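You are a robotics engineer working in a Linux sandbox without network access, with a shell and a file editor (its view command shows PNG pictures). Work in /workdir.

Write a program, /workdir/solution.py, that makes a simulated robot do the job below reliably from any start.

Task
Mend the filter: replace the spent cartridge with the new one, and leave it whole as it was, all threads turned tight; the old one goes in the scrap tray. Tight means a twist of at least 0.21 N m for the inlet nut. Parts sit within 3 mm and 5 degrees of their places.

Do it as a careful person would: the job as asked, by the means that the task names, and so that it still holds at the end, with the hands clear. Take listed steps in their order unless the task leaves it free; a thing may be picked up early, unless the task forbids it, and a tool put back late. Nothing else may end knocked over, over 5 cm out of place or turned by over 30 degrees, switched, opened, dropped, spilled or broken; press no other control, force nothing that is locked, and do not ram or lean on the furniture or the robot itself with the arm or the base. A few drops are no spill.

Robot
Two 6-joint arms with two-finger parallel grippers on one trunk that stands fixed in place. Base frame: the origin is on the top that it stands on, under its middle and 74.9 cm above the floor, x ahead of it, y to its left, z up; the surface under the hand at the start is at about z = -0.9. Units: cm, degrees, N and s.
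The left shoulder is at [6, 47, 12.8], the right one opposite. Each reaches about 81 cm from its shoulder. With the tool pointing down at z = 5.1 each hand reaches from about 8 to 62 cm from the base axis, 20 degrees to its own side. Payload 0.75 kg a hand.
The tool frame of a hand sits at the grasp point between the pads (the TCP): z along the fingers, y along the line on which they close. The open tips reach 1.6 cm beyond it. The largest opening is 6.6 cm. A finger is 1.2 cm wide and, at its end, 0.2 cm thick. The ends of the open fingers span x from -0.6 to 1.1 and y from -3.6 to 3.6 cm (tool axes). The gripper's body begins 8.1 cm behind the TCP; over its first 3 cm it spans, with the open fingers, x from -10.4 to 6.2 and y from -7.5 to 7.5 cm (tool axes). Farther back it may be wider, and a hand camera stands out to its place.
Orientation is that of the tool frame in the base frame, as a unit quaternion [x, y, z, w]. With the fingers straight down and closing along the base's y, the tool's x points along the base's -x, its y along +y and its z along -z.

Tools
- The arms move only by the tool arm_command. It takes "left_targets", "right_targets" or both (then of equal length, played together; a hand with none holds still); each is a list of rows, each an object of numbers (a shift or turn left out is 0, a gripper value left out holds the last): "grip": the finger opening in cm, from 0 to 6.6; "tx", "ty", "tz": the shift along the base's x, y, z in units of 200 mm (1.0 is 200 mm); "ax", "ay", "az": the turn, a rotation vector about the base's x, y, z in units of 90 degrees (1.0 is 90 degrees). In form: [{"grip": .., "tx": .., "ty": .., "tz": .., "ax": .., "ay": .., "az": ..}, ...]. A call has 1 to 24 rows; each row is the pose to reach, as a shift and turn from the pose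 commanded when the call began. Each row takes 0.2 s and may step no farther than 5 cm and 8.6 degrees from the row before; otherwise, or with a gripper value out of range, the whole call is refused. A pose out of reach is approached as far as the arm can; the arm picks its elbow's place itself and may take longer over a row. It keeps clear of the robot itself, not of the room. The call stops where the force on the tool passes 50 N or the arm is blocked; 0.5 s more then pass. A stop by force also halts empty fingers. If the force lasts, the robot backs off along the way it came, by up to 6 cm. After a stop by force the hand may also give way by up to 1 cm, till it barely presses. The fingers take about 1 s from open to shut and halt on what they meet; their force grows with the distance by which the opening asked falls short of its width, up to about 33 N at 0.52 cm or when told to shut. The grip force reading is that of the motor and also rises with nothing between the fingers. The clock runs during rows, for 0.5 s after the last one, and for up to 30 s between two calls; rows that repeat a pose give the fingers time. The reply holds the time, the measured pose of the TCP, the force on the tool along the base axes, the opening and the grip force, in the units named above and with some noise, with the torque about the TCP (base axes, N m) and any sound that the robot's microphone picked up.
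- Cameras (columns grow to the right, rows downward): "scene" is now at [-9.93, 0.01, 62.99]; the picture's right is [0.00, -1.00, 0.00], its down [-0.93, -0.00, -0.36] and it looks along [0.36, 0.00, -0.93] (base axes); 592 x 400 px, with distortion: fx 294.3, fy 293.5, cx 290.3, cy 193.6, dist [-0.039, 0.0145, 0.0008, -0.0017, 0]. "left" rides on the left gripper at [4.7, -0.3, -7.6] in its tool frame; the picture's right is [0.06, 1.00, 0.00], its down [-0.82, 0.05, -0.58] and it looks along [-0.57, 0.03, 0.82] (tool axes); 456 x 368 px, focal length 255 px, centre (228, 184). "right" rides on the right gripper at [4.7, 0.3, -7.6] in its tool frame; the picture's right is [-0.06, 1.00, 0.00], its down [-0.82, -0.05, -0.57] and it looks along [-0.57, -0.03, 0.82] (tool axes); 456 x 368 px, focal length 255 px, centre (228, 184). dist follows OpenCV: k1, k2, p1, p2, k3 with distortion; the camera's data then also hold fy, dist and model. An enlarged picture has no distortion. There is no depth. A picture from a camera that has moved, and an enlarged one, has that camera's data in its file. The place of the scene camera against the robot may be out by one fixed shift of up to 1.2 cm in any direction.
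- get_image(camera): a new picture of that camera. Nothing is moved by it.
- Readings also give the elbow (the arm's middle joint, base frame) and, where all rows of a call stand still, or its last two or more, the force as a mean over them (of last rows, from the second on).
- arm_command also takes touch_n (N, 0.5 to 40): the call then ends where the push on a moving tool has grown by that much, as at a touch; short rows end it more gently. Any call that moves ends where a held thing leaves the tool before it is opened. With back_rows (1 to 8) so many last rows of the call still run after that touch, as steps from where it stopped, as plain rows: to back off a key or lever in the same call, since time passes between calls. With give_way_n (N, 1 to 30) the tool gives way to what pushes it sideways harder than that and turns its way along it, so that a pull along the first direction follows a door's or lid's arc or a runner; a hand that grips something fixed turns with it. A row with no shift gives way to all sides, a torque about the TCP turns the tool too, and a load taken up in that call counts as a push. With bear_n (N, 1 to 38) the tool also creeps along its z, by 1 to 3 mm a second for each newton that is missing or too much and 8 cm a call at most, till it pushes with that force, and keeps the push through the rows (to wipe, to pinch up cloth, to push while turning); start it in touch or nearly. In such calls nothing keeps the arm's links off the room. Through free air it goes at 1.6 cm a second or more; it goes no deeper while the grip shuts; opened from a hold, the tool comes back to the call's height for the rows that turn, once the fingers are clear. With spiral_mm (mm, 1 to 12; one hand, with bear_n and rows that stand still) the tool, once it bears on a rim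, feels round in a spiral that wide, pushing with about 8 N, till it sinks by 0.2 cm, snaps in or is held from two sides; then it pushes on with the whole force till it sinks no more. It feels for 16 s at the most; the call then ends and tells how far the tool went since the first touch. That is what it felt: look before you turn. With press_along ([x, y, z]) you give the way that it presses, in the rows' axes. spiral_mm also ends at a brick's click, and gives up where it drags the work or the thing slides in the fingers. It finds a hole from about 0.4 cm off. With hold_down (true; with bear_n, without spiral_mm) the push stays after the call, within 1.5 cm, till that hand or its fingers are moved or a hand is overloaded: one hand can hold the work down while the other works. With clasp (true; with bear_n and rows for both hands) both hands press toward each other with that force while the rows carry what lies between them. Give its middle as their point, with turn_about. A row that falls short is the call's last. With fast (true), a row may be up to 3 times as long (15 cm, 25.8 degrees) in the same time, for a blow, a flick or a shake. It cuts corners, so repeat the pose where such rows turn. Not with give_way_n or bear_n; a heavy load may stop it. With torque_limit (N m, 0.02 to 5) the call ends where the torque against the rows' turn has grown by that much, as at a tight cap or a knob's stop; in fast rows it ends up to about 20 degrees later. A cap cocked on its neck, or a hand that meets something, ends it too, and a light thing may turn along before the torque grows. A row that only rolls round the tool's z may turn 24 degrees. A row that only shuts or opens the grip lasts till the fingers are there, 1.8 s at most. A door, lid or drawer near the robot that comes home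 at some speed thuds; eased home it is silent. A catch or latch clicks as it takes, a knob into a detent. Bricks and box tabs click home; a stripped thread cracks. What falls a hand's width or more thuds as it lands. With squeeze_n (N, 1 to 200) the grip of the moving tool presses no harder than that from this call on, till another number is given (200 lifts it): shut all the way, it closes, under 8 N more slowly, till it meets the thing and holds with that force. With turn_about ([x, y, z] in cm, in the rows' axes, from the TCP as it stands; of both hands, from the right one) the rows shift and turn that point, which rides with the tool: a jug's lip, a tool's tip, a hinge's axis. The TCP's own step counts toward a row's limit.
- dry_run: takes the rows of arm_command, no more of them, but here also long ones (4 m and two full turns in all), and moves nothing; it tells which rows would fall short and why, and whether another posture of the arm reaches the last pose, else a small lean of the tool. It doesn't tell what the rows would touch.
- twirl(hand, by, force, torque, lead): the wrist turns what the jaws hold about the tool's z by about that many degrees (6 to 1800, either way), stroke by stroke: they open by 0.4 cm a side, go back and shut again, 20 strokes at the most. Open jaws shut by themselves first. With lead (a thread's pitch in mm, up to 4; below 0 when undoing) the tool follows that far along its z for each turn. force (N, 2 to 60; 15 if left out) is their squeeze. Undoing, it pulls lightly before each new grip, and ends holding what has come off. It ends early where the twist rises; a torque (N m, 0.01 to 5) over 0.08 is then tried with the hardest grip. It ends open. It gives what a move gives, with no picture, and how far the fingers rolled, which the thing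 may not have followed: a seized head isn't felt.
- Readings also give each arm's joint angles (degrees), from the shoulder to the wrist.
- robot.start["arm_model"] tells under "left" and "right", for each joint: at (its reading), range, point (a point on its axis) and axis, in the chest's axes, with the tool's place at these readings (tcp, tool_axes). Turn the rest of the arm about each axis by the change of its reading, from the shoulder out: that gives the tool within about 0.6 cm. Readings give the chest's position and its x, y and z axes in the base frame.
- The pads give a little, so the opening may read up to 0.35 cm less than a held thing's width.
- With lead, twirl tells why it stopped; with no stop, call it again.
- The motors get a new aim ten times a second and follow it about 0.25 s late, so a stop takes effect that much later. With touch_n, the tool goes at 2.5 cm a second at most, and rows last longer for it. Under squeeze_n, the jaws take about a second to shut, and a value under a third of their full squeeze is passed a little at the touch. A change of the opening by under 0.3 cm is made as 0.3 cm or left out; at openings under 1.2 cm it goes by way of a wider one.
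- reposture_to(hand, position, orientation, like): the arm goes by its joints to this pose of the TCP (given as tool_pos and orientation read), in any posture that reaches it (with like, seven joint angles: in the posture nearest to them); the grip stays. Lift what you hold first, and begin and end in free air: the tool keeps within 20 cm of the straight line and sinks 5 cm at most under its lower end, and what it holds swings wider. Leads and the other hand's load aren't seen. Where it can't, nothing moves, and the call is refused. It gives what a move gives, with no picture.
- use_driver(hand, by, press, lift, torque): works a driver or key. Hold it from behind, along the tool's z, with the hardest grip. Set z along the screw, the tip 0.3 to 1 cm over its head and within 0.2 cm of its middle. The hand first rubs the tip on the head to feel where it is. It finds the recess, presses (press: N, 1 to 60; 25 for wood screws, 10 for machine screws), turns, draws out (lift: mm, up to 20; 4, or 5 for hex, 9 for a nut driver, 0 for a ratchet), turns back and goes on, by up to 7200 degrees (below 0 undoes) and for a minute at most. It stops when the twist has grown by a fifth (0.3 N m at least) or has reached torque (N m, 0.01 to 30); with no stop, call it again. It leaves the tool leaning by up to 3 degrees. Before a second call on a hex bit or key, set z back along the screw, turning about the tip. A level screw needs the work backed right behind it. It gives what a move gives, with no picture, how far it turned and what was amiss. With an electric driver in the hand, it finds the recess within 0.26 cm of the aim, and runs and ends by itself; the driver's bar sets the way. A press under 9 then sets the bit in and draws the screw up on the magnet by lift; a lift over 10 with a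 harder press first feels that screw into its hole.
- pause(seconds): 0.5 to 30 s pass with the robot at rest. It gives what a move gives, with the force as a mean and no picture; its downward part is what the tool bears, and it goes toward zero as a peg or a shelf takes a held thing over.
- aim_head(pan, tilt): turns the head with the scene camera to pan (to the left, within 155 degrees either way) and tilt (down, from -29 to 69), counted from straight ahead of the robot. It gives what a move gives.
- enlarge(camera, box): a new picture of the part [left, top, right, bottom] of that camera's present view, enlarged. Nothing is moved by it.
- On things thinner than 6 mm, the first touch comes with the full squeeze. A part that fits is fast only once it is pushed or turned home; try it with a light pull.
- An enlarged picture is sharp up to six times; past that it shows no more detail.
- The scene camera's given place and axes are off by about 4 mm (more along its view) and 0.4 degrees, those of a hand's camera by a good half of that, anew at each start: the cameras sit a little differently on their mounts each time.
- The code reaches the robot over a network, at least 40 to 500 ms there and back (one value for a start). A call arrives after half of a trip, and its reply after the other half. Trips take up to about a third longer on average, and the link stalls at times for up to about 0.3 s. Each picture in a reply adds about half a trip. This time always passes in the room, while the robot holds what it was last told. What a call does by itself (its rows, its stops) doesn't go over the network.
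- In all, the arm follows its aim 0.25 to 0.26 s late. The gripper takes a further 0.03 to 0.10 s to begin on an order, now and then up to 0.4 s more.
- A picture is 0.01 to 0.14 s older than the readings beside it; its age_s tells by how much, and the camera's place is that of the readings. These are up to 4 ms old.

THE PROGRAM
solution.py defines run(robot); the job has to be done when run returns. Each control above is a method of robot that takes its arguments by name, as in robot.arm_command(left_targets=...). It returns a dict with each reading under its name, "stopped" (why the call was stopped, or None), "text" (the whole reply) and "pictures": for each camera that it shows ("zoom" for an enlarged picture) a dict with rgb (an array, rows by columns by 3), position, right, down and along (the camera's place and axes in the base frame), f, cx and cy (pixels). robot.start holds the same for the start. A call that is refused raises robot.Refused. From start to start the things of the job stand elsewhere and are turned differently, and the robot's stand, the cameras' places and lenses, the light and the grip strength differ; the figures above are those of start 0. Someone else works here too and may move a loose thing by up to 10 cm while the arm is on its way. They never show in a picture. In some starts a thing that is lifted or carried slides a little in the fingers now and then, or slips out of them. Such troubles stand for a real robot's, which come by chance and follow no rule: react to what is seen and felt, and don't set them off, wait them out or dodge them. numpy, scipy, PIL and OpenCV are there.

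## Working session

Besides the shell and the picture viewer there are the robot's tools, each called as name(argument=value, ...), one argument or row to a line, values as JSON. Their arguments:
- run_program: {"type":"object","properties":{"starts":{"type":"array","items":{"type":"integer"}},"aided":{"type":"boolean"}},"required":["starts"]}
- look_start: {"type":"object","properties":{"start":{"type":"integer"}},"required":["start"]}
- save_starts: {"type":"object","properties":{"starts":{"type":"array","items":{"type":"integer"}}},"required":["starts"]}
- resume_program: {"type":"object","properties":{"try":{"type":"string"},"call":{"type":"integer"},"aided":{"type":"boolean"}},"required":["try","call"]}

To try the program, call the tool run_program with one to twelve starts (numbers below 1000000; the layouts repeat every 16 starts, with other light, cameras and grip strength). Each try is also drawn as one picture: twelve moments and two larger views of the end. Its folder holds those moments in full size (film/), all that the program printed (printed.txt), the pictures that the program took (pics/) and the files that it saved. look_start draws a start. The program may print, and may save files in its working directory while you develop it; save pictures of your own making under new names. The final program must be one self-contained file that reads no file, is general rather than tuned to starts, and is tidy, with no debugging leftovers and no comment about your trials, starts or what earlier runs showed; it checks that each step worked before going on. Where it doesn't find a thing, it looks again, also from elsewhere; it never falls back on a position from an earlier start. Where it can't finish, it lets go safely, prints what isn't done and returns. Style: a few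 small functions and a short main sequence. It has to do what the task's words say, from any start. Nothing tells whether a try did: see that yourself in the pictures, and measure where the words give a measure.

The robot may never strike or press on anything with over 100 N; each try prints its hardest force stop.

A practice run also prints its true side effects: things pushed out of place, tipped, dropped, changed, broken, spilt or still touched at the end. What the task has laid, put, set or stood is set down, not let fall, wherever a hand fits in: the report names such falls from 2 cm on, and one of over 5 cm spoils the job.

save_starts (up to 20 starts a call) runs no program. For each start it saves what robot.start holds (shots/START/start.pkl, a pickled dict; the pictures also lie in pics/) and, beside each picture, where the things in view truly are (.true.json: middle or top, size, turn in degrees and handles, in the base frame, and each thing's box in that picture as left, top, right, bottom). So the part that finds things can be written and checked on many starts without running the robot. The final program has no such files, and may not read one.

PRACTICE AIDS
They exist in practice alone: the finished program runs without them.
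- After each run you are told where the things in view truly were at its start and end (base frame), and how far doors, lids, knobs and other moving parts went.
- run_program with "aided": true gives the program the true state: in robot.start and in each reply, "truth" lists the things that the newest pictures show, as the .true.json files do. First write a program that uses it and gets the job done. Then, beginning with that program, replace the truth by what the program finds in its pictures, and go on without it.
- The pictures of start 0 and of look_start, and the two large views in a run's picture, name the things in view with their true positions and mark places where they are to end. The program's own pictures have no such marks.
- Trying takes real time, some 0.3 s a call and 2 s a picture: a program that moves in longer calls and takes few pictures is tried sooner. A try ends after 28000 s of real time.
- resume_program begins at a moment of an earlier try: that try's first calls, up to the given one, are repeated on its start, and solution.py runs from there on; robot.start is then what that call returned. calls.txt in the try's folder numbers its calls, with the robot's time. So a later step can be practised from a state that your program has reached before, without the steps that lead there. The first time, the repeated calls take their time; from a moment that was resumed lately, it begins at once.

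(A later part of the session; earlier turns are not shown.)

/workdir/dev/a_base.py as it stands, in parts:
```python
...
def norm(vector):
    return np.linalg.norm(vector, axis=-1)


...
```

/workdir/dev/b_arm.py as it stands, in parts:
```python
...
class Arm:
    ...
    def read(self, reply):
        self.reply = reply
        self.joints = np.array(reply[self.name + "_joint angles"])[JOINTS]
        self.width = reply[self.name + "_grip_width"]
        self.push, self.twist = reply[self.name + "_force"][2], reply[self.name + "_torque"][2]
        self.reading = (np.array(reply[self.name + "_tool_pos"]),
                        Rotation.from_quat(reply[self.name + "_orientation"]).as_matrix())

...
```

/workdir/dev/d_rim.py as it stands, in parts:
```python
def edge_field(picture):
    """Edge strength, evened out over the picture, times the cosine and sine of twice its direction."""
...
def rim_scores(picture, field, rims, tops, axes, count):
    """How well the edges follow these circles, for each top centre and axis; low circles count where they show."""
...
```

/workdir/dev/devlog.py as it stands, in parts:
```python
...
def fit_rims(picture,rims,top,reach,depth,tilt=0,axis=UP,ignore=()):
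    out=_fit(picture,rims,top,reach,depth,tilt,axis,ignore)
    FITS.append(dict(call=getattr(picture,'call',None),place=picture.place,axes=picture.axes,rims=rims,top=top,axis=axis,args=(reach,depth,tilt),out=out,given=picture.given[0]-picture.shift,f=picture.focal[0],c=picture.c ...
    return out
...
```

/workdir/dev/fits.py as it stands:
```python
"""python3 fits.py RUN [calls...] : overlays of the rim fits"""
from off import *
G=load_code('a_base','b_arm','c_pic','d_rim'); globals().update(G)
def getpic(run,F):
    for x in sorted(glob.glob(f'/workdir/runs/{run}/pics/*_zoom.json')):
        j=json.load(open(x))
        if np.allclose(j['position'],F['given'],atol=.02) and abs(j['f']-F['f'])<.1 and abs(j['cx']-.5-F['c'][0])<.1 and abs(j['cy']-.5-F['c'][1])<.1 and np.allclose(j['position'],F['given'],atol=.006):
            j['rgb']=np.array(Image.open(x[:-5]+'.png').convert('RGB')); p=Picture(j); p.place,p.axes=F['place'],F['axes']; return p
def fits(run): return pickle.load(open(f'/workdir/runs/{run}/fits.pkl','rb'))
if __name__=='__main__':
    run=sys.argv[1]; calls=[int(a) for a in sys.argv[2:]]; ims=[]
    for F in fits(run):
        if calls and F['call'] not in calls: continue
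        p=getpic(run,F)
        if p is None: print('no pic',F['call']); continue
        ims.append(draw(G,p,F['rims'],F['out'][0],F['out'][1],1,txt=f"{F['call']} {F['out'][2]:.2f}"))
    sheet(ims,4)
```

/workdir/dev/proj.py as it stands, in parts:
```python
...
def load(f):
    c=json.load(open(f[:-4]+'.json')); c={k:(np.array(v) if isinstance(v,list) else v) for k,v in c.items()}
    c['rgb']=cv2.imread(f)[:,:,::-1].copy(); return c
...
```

```bash
cd /workdir/dev; cat > rel.py <<'E'
"""python3 rel.py RUN word a b [hand]: the true centre against the read TCP"""
import pickle,sys,numpy as np
np.set_printoptions(precision=2,suppress=True)
s,log=pickle.load(open(f'/workdir/runs/{sys.argv[1]}/log.pkl','rb')); h=sys.argv[5] if len(sys.argv)>5 else 'left'
for i,(n,kw,r) in enumerate(log,1):
    if int(sys.argv[3])<=i<=int(sys.argv[4]) and h+'_tool_pos' in r:
        for t in r.get('truth',[]):
            if sys.argv[2] in t['name']: print(i,np.array(t['centre'])-r[h+'_tool_pos'],t['tilt'],r[h+'_force'],r[h+'_grip_width'])
E
python3 rel.py 031_start76 housing 691 730; python3 rel.py 031_start76 housing 266 276;  python3 rel.py 031_start76 housing 886 900; python3 fits.py 031_start76 383 418 422 582 586
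```

```text
691 [-0.58  0.17 -2.74] 0 [-2.3, 0.6, 4.1] 5.07
692 [-0.72  0.18 -2.79] 0 [-1.0, -0.4, -6.9] 5.07
694 [-0.69  0.12 -2.78] 0 [0.3, -0.5, -7.8] 5.07
695 [-0.82 -0.09 -2.65] 1 [-0.3, 8.2, -5.0] 5.07
697 [-0.69 -0.08 -3.29] 2 [-2.0, -1.9, 11.7] 5.07
698 [-0.76 -0.04 -3.26] 2 [-2.7, -2.9, 11.7] 5.07
699 [-0.68 -0.06 -3.3 ] 2 [-0.6, -1.7, 3.0] 5.07
700 [-0.75 -0.02 -3.3 ] 2 [-2.8, -3.2, 18.3] 5.07
701 [-0.76 -0.05 -3.3 ] 2 [-4.1, -1.6, 13.4] 5.07
702 [-0.7  -0.08 -3.25] 1 [-2.3, -0.6, 16.8] 5.07
703 [-0.7  -0.06 -3.32] 1 [-2.0, -2.9, 24.7] 5.07
704 [-0.75 -0.07 -3.3 ] 0 [-1.3, 5.4, 6.4] 5.07
705 [-0.71 -0.04 -3.3 ] 1 [-0.4, 7.9, -5.0] 5.07
706 [-0.71 -0.08 -3.32] 1 [-0.2, -5.6, 14.7] 5.07
707 [-0.69 -0.11 -3.3 ] 1 [0.4, -3.5, 22.4] 5.07
708 [-0.69 -0.11 -3.31] 1 [1.3, 3.4, 10.1] 5.07
709 [-0.71 -0.04 -3.27] 1 [0.9, 8.6, -4.8] 5.07
710 [-0.67 -0.11 -3.31] 1 [0.2, -0.7, 17.8] 5.07
711 [-0.67 -0.06 -3.3 ] 1 [-0.7, -2.6, 23.6] 5.07
712 [-0.67 -0.06 -3.29] 1 [-0.1, -1.5, 27.4] 5.07
713 [-0.68 -0.04 -3.31] 1 [0.7, 6.1, 6.7] 5.07
714 [-0.7  -0.08 -3.3 ] 1 [0.1, 6.5, -5.8] 5.07
715 [-0.7  -0.06 -3.32] 1 [-0.8, -6.2, 9.3] 5.07
716 [-0.72 -0.1  -3.3 ] 1 [-1.3, -4.4, 15.8] 5.07
717 [-0.73 -0.06 -3.3 ] 1 [-0.4, 4.3, -0.3] 5.07
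718 [-0.74 -0.07 -3.33] 1 [0.3, 6.4, -5.0] 5.07
719 [-0.75 -0.05 -3.28] 1 [0.3, -4.0, 20.0] 5.07
720 [-0.67 -0.07 -3.29] 2 [1.0, -1.3, 2.8] 5.07
721 [-0.7   0.   -3.29] 2 [-0.5, -1.4, 3.0] 5.07
722 [-0.67 -0.04 -3.35] 2 [1.0, -2.0, 2.5] 5.07
723 [-0.67 -0.02 -3.29] 2 [-0.4, -1.1, 2.9] 5.07
724 [-0.64  0.03 -3.36] 2 [-0.2, -4.5, 14.7] 5.07
725 [-0.64  0.01 -3.34] 1 [-0.3, -2.0, 15.9] 5.07
726 [-0.66 -0.07 -3.33] 1 [0.0, -2.5, 17.3] 5.07
727 [-0.72 -0.03 -3.26] 1 [0.4, 4.6, -4.6] 5.07
728 [-0.76  0.   -3.33] 1 [-2.4, -10.1, 4.7] 5.07
729 [-0.74  0.   -3.32] 1 [-0.4, -6.6, 11.8] 5.07
730 [-0.72 -0.03 -3.3 ] 1 [-0.8, -6.4, 18.0] 5.07
266 [-0.59  0.16 -2.91] 0 [-1.1, 1.8, 4.6] 5.07
267 [-0.65  0.12 -2.95] 0 [0.0, 0.0, -5.9] 5.07
269 [-0.81 -0.02 -2.93] 0 [0.5, 1.6, -5.7] 5.07
270 [-0.57  0.37 -3.73] 2 [0.0, -1.2, 3.1] 5.07
272 [-0.56  0.29 -3.69] 1 [-1.9, -1.5, 2.0] 5.07
273 [-0.53  0.23 -3.67] 1 [-0.7, -0.6, 2.9] 5.07
274 [-0.58  0.29 -3.66] 1 [-0.6, -1.5, 3.5] 5.07
275 [-0.54  0.26 -3.66] 1 [0.2, -0.2, 8.6] 5.07
276 [-0.54  0.26 -3.66] 1 [1.2, 1.1, 5.6] 5.07
886 [-0.58  0.32 -2.9 ] 0 [1.2, 1.2, 1.4] 5.07
887 [-0.67  0.28 -2.9 ] 0 [-0.4, -0.3, -7.5] 5.07
889 [-0.67  0.28 -2.98] 0 [1.1, -0.6, -6.9] 5.07
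890 [-0.78  0.03 -2.86] 1 [0.6, 7.3, -4.7] 5.07
892 [-0.77  0.1  -2.84] 1 [0.3, -1.2, 2.9] 5.07
893 [-0.76  0.09 -2.89] 1 [-1.2, 0.5, 2.4] 5.07
894 [-0.78  0.1  -2.86] 1 [0.4, -0.2, 2.8] 5.07
895 [-0.74  0.1  -2.89] 1 [-0.3, 0.1, 2.9] 5.07
896 [-0.68  0.04 -2.83] 1 [0.9, -1.0, 2.8] 5.07
897 [-0.75  0.11 -2.84] 1 [-0.1, -4.7, 16.4] 5.07
898 [-0.75  0.12 -2.84] 1 [0.6, -1.5, 10.9] 5.07
899 [-0.68  0.12 -2.83] 1 [0.6, 4.0, -3.8] 5.07
900 [-0.74  0.13 -2.83] 1 [-0.7, -7.6, 2.3] 5.07
```

View /workdir/pics/m.png

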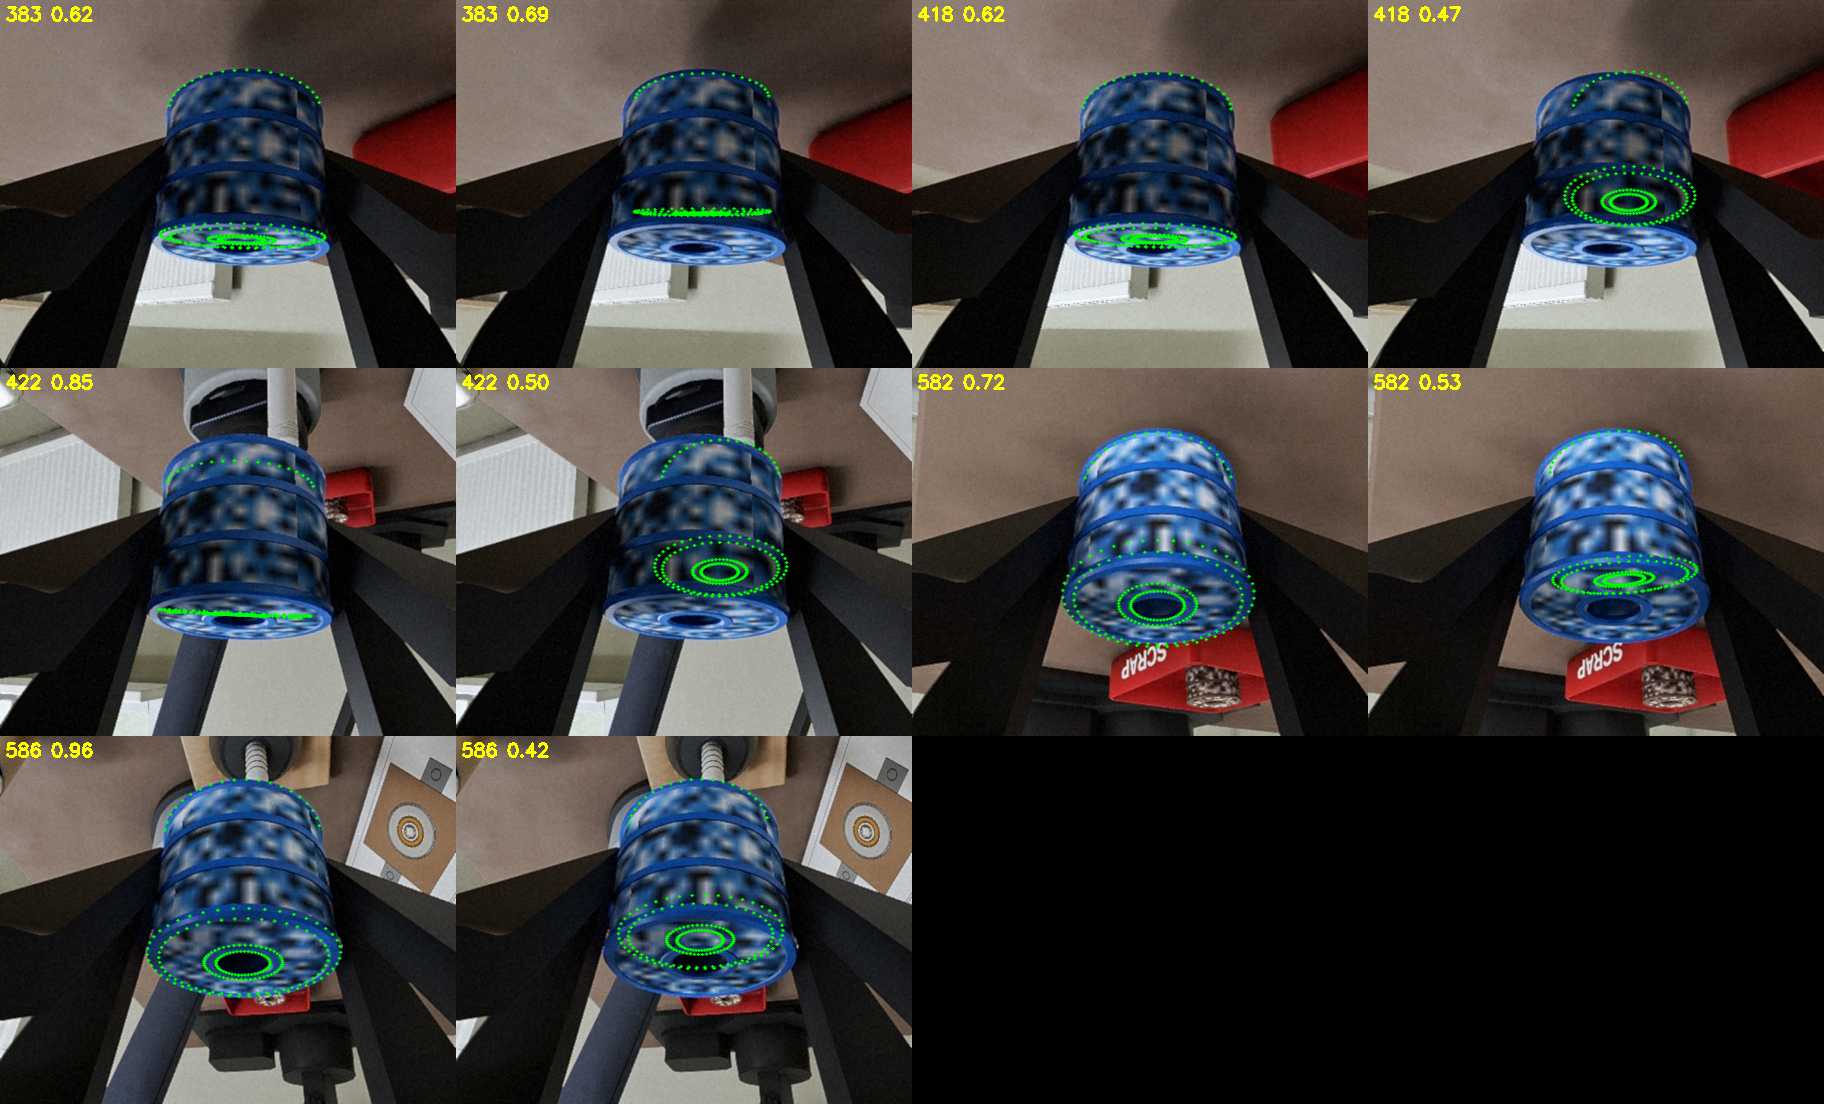

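```bash
cd /workdir/dev; cat > t13.py <<'E'
from fits import *
import collections
acc=collections.defaultdict(list)
zs=np.arange(-3.9,0.1,.025); rs=np.array([2.0,2.05,2.1])
for run in sorted(os.listdir('../runs')):
    if not '028'<=run[:3]<='031' or not os.path.exists(f'../runs/{run}/fits.pkl'): continue
    notes=open(f'../runs/{run}/notes.txt').read()
    for Fi in fits(run):
        for name in ('new','spent'):
          if f"[{Fi['call']}] in hand {name}" in notes and Fi['args'][2]==6 and Fi['out'][2]>.85:
            p=getpic(run,Fi)
            if p is None: continue
            s=Fi['rims'][0,0]/2.1; f=edge_field(p); top,ax=Fi['out'][:2]
            acc[name].append([[rim_scores(p,f,np.array([[r*s,-2]]),(top+(z*s+2)*ax)[None],ax[None],72)[0] for z in zs] for r in rs])
for n,a in acc.items():
    m=np.mean(a,0); print(n,len(a))
    b=m.max(0)
    for i in range(1,len(zs)-1):
        if b[i]>b[i-1] and b[i]>=b[i+1] and b[i]>.3: print('  ',round(zs[i],3),m[:,i])
E
python3 t13.py
```

```text
spent 16
   -3.775 [0.92 0.8  0.39]
   -3.65 [0.67 1.17 0.88]
   -3.55 [0.54 0.63 1.61]
   -3.35 [0.43 0.77 0.49]
   -3.25 [0.49 0.45 0.72]
   -3.075 [0.43 0.6  0.52]
   -2.975 [0.54 0.39 0.64]
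   -2.875 [0.45 0.57 0.43]
   -2.75 [0.64 0.37 0.61]
   -2.65 [0.55 0.66 0.46]
   -2.475 [0.64 0.5  0.75]
   -2.425 [0.75 0.57 0.65]
   -2.3 [0.56 0.98 0.74]
   -2.225 [0.49 0.66 0.74]
   -2.1 [0.51 0.46 0.74]
   -1.9 [0.42 0.35 0.61]
   -1.8 [0.31 0.47 0.54]
   -1.725 [0.43 0.23 0.56]
   -1.575 [0.32 0.49 0.38]
   -1.475 [0.54 0.35 0.51]
   -1.35 [0.55 0.51 0.48]
   -1.3 [0.48 0.6  0.45]
   -1.175 [0.77 0.61 0.35]
   -1.05 [0.49 1.   0.64]
   -0.975 [0.42 0.63 0.69]
   -0.75 [0.38 0.62 0.48]
   -0.65 [0.38 0.28 0.54]
   -0.525 [0.22 0.42 0.31]
   -0.425 [0.36 0.17 0.42]
   -0.25 [0.66 0.45 0.39]
   -0.2 [0.49 0.7  0.41]
   -0.15 [0.56 0.43 0.79]
   0.05 [0.07 1.09 0.38]
new 30
   -3.675 [0.66 1.05 0.86]
   -3.55 [0.6  0.64 1.38]
   -3.225 [0.56 0.5  0.64]
   -2.95 [0.6  0.38 0.55]
   -2.75 [0.72 0.5  0.52]
   -2.575 [0.61 0.82 0.53]
   -2.45 [0.8  0.52 0.83]
   -2.375 [0.87 0.69 0.67]
   -2.275 [0.52 1.04 0.69]
   -2.125 [0.58 0.49 0.78]
   -1.975 [0.5  0.65 0.61]
   -1.9 [0.56 0.51 0.64]
   -1.775 [0.43 0.65 0.61]
   -1.725 [0.52 0.55 0.64]
   -1.525 [0.56 0.49 0.61]
   -1.4 [0.64 0.59 0.55]
   -1.325 [0.6  0.72 0.58]
   -1.2 [0.84 0.48 0.74]
   -1.15 [0.84 0.68 0.52]
   -1.05 [0.49 1.13 0.7 ]
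   -0.95 [0.43 0.64 0.76]
   -0.725 [0.38 0.64 0.55]
   -0.4 [0.63 0.35 0.55]
   -0.125 [0.56 0.57 1.02]
   -0.025 [0.79 0.37 0.92]
   0.05 [0.16 1.04 0.52]
```

```bash
cd /workdir/dev; cat > t14.py <<'E'
from fits import *
DISC = [(2.1, -0.05), (1.85, 0), (0.87, 0), (0.6, 0)]
M={'old':DISC+[(2.1,-3.55)],'band':DISC+[(2.05,-1.05),(2.05,-2.28),(2.1,-3.55)],'band2':DISC+[(2.05,-1.05),(2.05,-2.28),(2.1,-3.55),(2.1,-3.55)]}
for run in sorted(os.listdir('../runs')):
    if not '027'<=run[:3]<='031' or not os.path.exists(f'../runs/{run}/fits.pkl'): continue
    notes=open(f'../runs/{run}/notes.txt').read()
    for Fi in fits(run):
        for name in ('new','spent'):
          if f"[{Fi['call']}] in hand {name}" in notes and Fi['args'][2]==6 and Fi['out'][2]<1.05:
            p=getpic(run,Fi)
            if p is None: continue
            s=Fi['rims'][0,0]/2.1; line=f"{run} {Fi['call']} {name} cos {(p.place-Fi['top'])@Fi['axis']/norm(p.place-Fi['top']):.2f}"
            for k,m in M.items():
                t,a,q=fit_rims(p,np.array(m)*s,Fi['top'],.4,.6,6,Fi['axis'])
                q2=fit_rims(p,np.array(m)*s,Fi['top']-1.2*Fi['axis'],1.2,1.8,12,Fi['axis'])[2]
                line+=f" | {norm(t-Fi['top']):.2f} {np.degrees(norm(a-Fi['axis'])):.1f} {q:.2f} {q2:.2f}"
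            print(line)
E
python3 t14.py
```

```text
027_start32 233 spent cos 0.51 | 0.88 2.7 0.32 0.40 | 0.26 0.6 0.40 0.40 | 0.25 0.7 0.45 0.44
027_start32 265 spent cos 0.49 | 0.11 0.9 0.53 0.46 | 0.13 1.0 0.54 0.46 | 0.12 1.0 0.59 0.51
027_start32 269 spent cos 0.49 | 0.06 0.8 0.89 0.48 | 0.06 0.8 0.87 0.46 | 0.05 0.7 0.93 0.51
027_start34 232 spent cos 0.47 | 0.25 2.0 0.46 0.47 | 0.22 2.1 0.50 0.47 | 0.22 2.0 0.55 0.49
027_start34 270 spent cos 0.46 | 0.31 6.2 0.40 0.46 | 0.20 1.5 0.43 0.48 | 0.19 1.5 0.48 0.50
027_start34 308 spent cos 0.45 | 0.17 0.6 0.51 0.45 | 0.19 0.8 0.57 0.48 | 0.18 0.7 0.61 0.51
027_start34 312 spent cos 0.45 | 0.03 0.2 0.90 0.57 | 0.03 0.3 0.91 0.52 | 0.03 0.3 0.95 0.59
027_start36 234 spent cos 0.68 | 0.33 1.9 0.66 0.55 | 0.32 1.8 0.69 0.57 | 0.34 2.0 0.72 0.57
027_start36 237 spent cos 0.70 | 0.05 0.4 1.02 1.02 | 0.04 0.4 0.98 0.98 | 0.03 0.2 1.02 1.03
028_start38 223 spent cos 0.47 | 0.16 0.6 0.94 0.54 | 0.16 0.7 0.95 0.53 | 0.17 0.9 1.00 0.61
028_start42 220 spent cos 0.48 | 0.10 0.5 0.94 0.44 | 0.10 0.4 0.97 0.48 | 0.10 0.3 0.99 0.53
028_start42 237 spent cos 0.47 | 0.08 2.3 0.88 0.43 | 0.06 0.6 0.91 0.48 | 0.06 1.0 0.92 0.49
028_start43 236 spent cos 0.50 | 0.16 0.5 0.93 0.49 | 0.16 0.5 0.93 0.49 | 0.16 0.7 0.96 0.50
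029_start50 237 spent cos 0.50 | 0.06 0.8 0.94 0.59 | 0.06 0.7 0.94 0.59 | 0.06 0.8 0.98 0.62
029_start56 232 spent cos 0.48 | 0.24 0.5 0.88 0.48 | 0.25 0.6 0.91 0.53 | 0.30 1.6 0.93 0.52
029_start60 368 new cos 0.52 | 0.41 5.0 0.63 0.50 | 0.52 6.6 0.61 0.50 | 0.52 6.7 0.68 0.55
029_start60 372 new cos 0.54 | 0.27 5.2 0.94 0.94 | 0.26 5.0 0.98 0.98 | 0.27 5.1 1.01 1.01
029_start60 377 new cos 0.53 | 0.08 0.4 0.96 0.88 | 0.08 0.3 0.97 0.81 | 0.08 0.3 0.98 0.82
031_start57 329 new cos 0.62 | 0.01 0.2 1.02 1.02 | 0.01 0.0 1.05 1.06 | 0.02 0.1 1.09 1.09
031_start60 571 new cos 0.46 | 0.19 6.9 0.41 0.41 | 0.64 1.2 0.43 0.39 | 0.98 4.8 0.51 0.41
031_start60 606 new cos 0.51 | 0.17 0.7 1.03 0.47 | 0.17 0.5 1.06 0.47 | 0.17 0.6 1.08 0.51
031_start60 610 new cos 0.49 | 0.07 0.4 1.01 0.45 | 0.05 0.4 1.02 0.45 | 0.05 0.1 1.04 0.50
031_start76 383 new cos 0.25 | 0.64 6.4 0.62 0.69 | 0.56 1.6 0.63 0.68 | 0.53 1.7 0.69 0.71
031_start76 418 new cos 0.26 | 0.88 7.2 0.62 0.47 | 0.86 7.1 0.59 0.48 | 0.71 2.0 0.69 0.55
031_start76 422 new cos 0.13 | 1.02 7.0 0.85 0.50 | 0.32 7.5 0.73 0.42 | 0.23 7.7 0.73 0.44
031_start76 549 new cos 0.00 | 0.84 0.3 0.84 0.57 | 0.90 1.2 0.72 0.56 | 0.90 0.2 0.72 0.58
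031_start76 582 new cos 0.46 | 0.27 6.6 0.72 0.53 | 0.27 6.4 0.73 0.54 | 0.27 6.4 0.75 0.57
031_start76 586 new cos 0.53 | 0.13 6.0 0.96 0.42 | 0.10 6.0 0.95 0.45 | 0.12 6.0 0.97 0.48
```

```bash
cd /workdir/dev; wc -l *.py; cat build.sh final.sh; cat a_base.py b_arm.py
```

```text
    43 a_base.py
   236 b_arm.py
    86 c_pic.py
    12 calls.py
    47 d_rim.py
    50 devlog.py
    15 e1.py
    38 e2.py
    32 e3.py
    20 e4.py
    19 e5.py
    16 e6.py
    60 e_scene.py
     7 ed.py
   147 f_room.py
    34 fit1.py
    17 fits.py
   484 g_job.py
    28 kin.py
    50 lib0.py
    29 mast.py
    14 mont.py
    51 off.py
    10 proj.py
     8 rel.py
    75 sfm.py
    15 t1.py
    15 t10.py
    26 t11.py
    33 t12.py
    19 t13.py
    17 t14.py
    36 t2.py
    18 t3.py
    21 t4.py
    23 t5.py
    18 t6.py
    12 t7.py
    25 t8.py
    17 t9.py
    10 tr.py
  1933 total
cd /workdir/dev && cat a_base.py b_arm.py c_pic.py d_rim.py e_scene.py f_room.py g_job.py devlog.py "$@" > ../solution.py && python3 -m py_compile ../solution.py && rm -rf ../__pycache__
# the finished program: the parts without the notes
cd /workdir/dev && cat a_base.py b_arm.py c_pic.py d_rim.py e_scene.py f_room.py g_job.py | grep -v '^ *note(' | python3 -c "import sys;print(sys.stdin.read().rstrip())" > ../solution.py && python3 -m py_compile ../solution.py && rm -rf ../__pycache__ && grep -c note ../solution.py; wc -l ../solution.py
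"""Replaces the spent cartridge of the filter and puts the filter together again."""
import cv2
import numpy as np
from scipy import ndimage
from scipy.optimize import least_squares
from scipy.spatial.transform import Rotation

UP = np.array([0.0, 0.0, 1.0])
OPEN = 6.6        # widest opening of the fingers
TIP = 1.6         # how far the fingertips reach beyond the TCP
RISE = np.eye(6)[2]           # 1 cm up, as a change of a pose
JOINTS = [0, 1, 3, 4, 5, 6]   # the joints that an arm really has


class Trouble(Exception):
    """A step that cannot be finished."""


class Missed(Trouble):
    """A step that went amiss and is worth another try."""


def turn(vector):
    """Rotation matrix of a rotation vector in degrees."""
    return cv2.Rodrigues(np.radians(np.asarray(vector, float)))[0]


def turn_of(matrix):
    """Rotation vector in degrees of a rotation matrix."""
    return Rotation.from_matrix(matrix).as_rotvec(degrees=True)


def norm(vector):
    return np.linalg.norm(vector, axis=-1)


def across(axis):
    """Two unit vectors square to an axis and to each other."""
    first = np.cross(axis, [0.01, 1, 0.01])
    first /= norm(first)[..., None]
    return first, np.cross(axis, first)


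# ---------------------------------------------------------------- the arms

class Arm:
    """One arm, with its joint offsets and its joint friction made up for.

    A pose is [x, y, z, roll, tilt, lean]: the true place of the TCP, the hand's turn about the
    vertical from the line shoulder-TCP, and its tilts from straight down, forward and sideways.
    """

    def __init__(self, robot, name):
        self.robot, self.name = robot, name
        model = robot.start["arm_model"][name]
        chest = np.array(robot.start["chest position"])
        self.zero = np.array(model["at"])[JOINTS]
        self.points = np.array(model["point"])[JOINTS] + chest
        self.axes = np.array(model["axis"])[JOINTS]
        self.axes /= norm(self.axes)[:, None]
        self.tool = (np.array(model["tcp"]) + chest,
                     Rotation.from_matrix(np.array(model["tool_axes"]).T).as_matrix())
        self.shoulder = self.points[1]
        self.home = np.array([27, 42 * np.sign(self.shoulder[1]), 33, 0, 0, 0])   # out of the scene camera's way
        self.errors = np.zeros(12)    # joint offsets, then shift and turn of the camera on its mount
        self.play = np.array([0.18, 0.78, 0.45, 0.2, 0.22, 0.22])   # lag of each joint by friction
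        self.bias = np.array([0, -0.9, -0.2, 0, 0, 0])   # lag of each joint by weight
        self.way = np.zeros(6)        # the way that each joint last moved
        self.caution = 0              # room that it is given on top, once it has been stopped
        self.calibrated = False
        self.load, self.held = None, None     # the part in the fingers; its top and axis in the tool's frame
        self.read(robot.start)
        self.sync()
        camera, (place, R) = Picture(robot.start["pictures"][name], self), self.reading
        self.camera = camera, (camera.place - place) @ R, R.T @ camera.axes

    def forward(self, joints):
        """Place and axes of the tool, and the Jacobian, at these joint angles."""
        R, shift, axes, points = np.eye(3), np.zeros(3), [], []
        for axis, point, angle in zip(self.axes, self.points, joints - self.zero):
            axes.append(R @ axis)
            points.append(R @ point + shift)
            R = R @ turn(axis * angle)
            shift = points[-1] - R @ point
        place, axes = R @ self.tool[0] + shift, np.array(axes)
        return place, R @ self.tool[1], np.vstack([np.radians(np.cross(axes, place - points)).T, axes.T])

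    def inverse(self, place, R, joints):
        for _ in range(30):
            now, R_now, jacobian = self.forward(joints)
            miss = np.r_[place - now, turn_of(R @ R_now.T)]
            if np.abs(miss).max() < 1e-3:
                return joints
            step = np.linalg.lstsq(jacobian, miss, rcond=1e-4)[0]
            joints = joints + step / max(1, np.abs(step).max() / 20)
        raise Trouble(f"the {self.name} hand cannot reach {np.round(place, 1)}")

    def correct(self, joints, place, R, offsets):
        """Where a frame on the hand truly is, from where it is read."""
        read, R_read, _ = self.forward(joints)
        true, R_true, _ = self.forward(joints + offsets)
        change = R_true @ R_read.T
        return true + change @ (place - read), change @ R

    def heading(self, place):
        return np.degrees(np.arctan2(place[..., 1] - self.shoulder[1], place[..., 0] - self.shoulder[0]))

    def axes_at(self, pose):
        angles = np.stack([self.heading(pose) + pose[..., 3], 180 - pose[..., 4], pose[..., 5]], -1)
        return Rotation.from_euler("ZYX", angles, degrees=True).as_matrix()

    def read(self, reply):
        self.reply = reply
        self.joints = np.array(reply[self.name + "_joint angles"])[JOINTS]
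        self.width = reply[self.name + "_grip_width"]
        self.push, self.twist = reply[self.name + "_force"][2], reply[self.name + "_torque"][2]
        self.reading = (np.array(reply[self.name + "_tool_pos"]),
                        Rotation.from_quat(reply[self.name + "_orientation"]).as_matrix())

    def frame(self):
        """True place and axes of the tool."""
        return self.correct(self.joints, *self.reading, self.errors[:6])

    def height(self):
        return self.frame()[0][2]

    def where(self):
        """True pose of the tool."""
        place, R = self.frame()
        a, b, c = Rotation.from_matrix(R @ turn([0, 180, 0])).as_euler("ZYX", degrees=True)
        return np.r_[place, (a - self.heading(place) + 180) % 360 - 180, -b, -c]

    def adopt(self, errors):
        self.errors = errors
        self.pose = self.where()

    def sync(self):
        """Takes the present reading as the commanded pose."""
        self.aim, self.wanted, self.pose = self.reading, self.joints, self.where()

    def send(self, joint_rows, widest=8.4, **options):
        """Commands rows of joint angles, dividing steps that are too long; False if a torque limit ends them."""
        frames = [self.aim]
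        for joints in joint_rows:
            (before, R_before), (place, R, _) = frames[-1], self.forward(joints)
            shift, spin = place - before, turn_of(R @ R_before.T)
            shares = np.linspace(0, 1, int(max(norm(shift) / 4.8, norm(spin) / widest)) + 2)[1:]
            frames += [(before + share * shift, turn(share * spin) @ R_before) for share in shares]
        for first in range(1, len(frames), 24):
            steps = [np.r_[(place - self.aim[0]) / 20, turn_of(R @ self.aim[1].T) / 90] for place, R in frames[first:first + 24]]
            rows = [dict(zip(("tx", "ty", "tz", "ax", "ay", "az"), step.tolist())) for step in steps]
            self.read(self.robot.arm_command(**{self.name + "_targets": rows}, **options))
            self.aim = frames[first + len(rows) - 1]
            stop = self.reply["stopped"] or "out of reach" in self.reply["text"] and "out of reach"
            if stop:
                self.sync()
                if "torque" in stop:
                    return False
                self.caution += 0 if "held thing" in stop else 0.6
                raise Missed(f"the {self.name} hand did not get there ({stop})")
        return True

    def joints_for(self, pose):
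        offsets = self.errors[:6]
        return self.inverse(pose[:3], self.axes_at(pose), self.wanted + offsets) - offsets

    def learn(self):
        """Updates the lags from how far the arm came to rest from where it should, in free air."""
        lag = np.clip(self.wanted - self.inverse(*self.reading, self.joints), -1.5, 1.5)
        self.bias = np.clip(self.bias + 0.5 * lag, -3, 3)
        self.play = np.clip(self.play + 0.15 * lag * self.way, 0.1, 1.6)

    def move(self, *poses, step=2.0, free=True):
        """Goes along straight lines through the poses, leading each joint by its friction."""
        rows = []
        for pose in between([self.pose, *poses], step):
            joints = self.joints_for(pose)
            self.way = np.clip(self.way + (joints - self.wanted) / 0.12, -1, 1)
            self.wanted, self.pose = joints, pose
            rows.append(joints + self.bias + self.way * self.play)
        self.send(rows)
        if free:
            self.learn()

    def settle(self, within=0.06, tries=8):
        """Comes at the pose anew, as from above, until the tool rests this close to it."""
        lower = self.joints_for(self.pose - RISE) - self.wanted
        for _ in range(tries):
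            miss = self.frame()[0] - self.pose[:3]
            if norm(miss[:2]) < within and abs(miss[2]) < 2.5 * within:
                return
            self.way = np.where(lower < 0, -1.0, 1.0)
            end = self.wanted + self.bias + self.way * self.play
            back = [2 * self.play + 0.6] * 2 + [0.7, 0.35, 0]
            self.send([end - self.way * amount for amount in back])
            self.learn()

    def ease(self):
        """Stops pushing or pulling on what holds the hand back."""
        self.pose = np.r_[self.pose[:2], self.height(), self.pose[3:]]
        self.wanted = self.joints_for(self.pose)
        self.send([self.wanted + self.bias + self.way * self.play])

    def lower(self, height, step=0.3):
        """Goes down toward this height in short steps; tells whether it came to rest on something."""
        felt = [(self.push, self.height() - self.pose[2])]
        while self.pose[2] > height:
            self.move(self.pose - step * RISE, free=False)
            felt.append((self.push, self.height() - self.pose[2]))
            push, lag = felt[-1] - np.maximum(np.min(felt[-4:], 0), [-np.inf, -0.2])
            note("low", *felt[-1])
            if lag > 0.4 or (lag > 0.08 and push > 6):
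                self.ease()
                return True
        return False

    def pull(self):
        """Pulls up lightly; tells whether what the fingers hold came along."""
        height = self.height()
        for _ in range(4):
            self.move(self.pose + 0.2 * RISE, free=False)
            note("low", self.push, self.height() - height)
            if self.push < -13 and self.height() < height + 0.08:
                break
        return self.height() > height + 0.35

    def roll(self, to, pace=15, **options):
        """Turns the last joint alone; tells whether it got there."""
        step = np.zeros(6)
        step[5] = (self.pose[3] - to) * np.sign(self.axes[5] @ self.tool[1][:, 2])
        base = self.inverse(*self.aim, self.wanted)
        count = int(abs(step[5]) / pace) + 1
        self.wanted, self.pose = self.wanted + step, np.r_[self.pose[:3], to, self.pose[4:]]
        return self.send([base + step * (i + 1) / count for i in range(count)], 24, **options)

    def grip(self, width):
        self.read(self.robot.arm_command(**{self.name + "_targets": [{"grip": float(min(width, OPEN))}]}))

    def held_top(self):
        place, R = self.frame()
        return place + R @ self.held[0]

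    def pose_for(self, top, roll):
        """The pose in which the held part stands upright with its top here."""
        offset, axis = self.held
        pose = np.r_[top, roll, np.degrees([np.arcsin(-axis[0]), np.arctan2(-axis[1], -axis[2])])]
        return np.r_[top - self.axes_at(pose) @ offset, pose[3:]]

    def snap(self, points, radius):
        """A picture of the hand camera, enlarged on balls round the points."""
        (camera, offset, axes), (place, R) = self.camera, self.frame()
        camera.place, camera.axes = place + R @ offset, R @ axes
        return camera.enlarge(self.robot, points, radius)

    def start_out(self):
        """Takes the hand from wherever it is to its home, in the usual posture."""
        inward = (self.shoulder - self.pose[:3])[:2]
        first = np.r_[self.pose[:2] + 5 * inward / norm(inward), max(self.pose[2], min(self.pose[2] + 4, 33)), self.pose[3:]]
        self.move(first, self.home, step=3)
        pose, R = self.home, self.axes_at(self.home)
        self.read(self.robot.reposture_to(
            hand=self.name, position=pose[:3].tolist(), orientation=Rotation.from_matrix(R).as_quat().tolist(),
            like=self.reply[self.name + "_joint angles"]))
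        self.sync()
        self.aim, self.way = (pose[:3], R), np.zeros(6)


def between(poses, step):
    """Poses along straight lines, at most a step or 5 degrees apart, slowing down at the end."""
    out = []
    for a, b in zip(poses, poses[1:]):
        a, b = np.asarray(a, float), np.asarray(b, float)
        angle = norm(b[3:] - a[3:]) + 3 * norm(b[:2] - a[:2]) * 0.6
        count = int(max(norm(b[:3] - a[:3]) / step, angle / 6)) + 1
        out += [a + (b - a) * i / count for i in range(1, count + 1)]
    before = out[-2] if len(out) > 1 else np.asarray(poses[0], float)
    return out[:-1] + [before + (out[-1] - before) * part for part in (0.6, 0.87, 1)]
```

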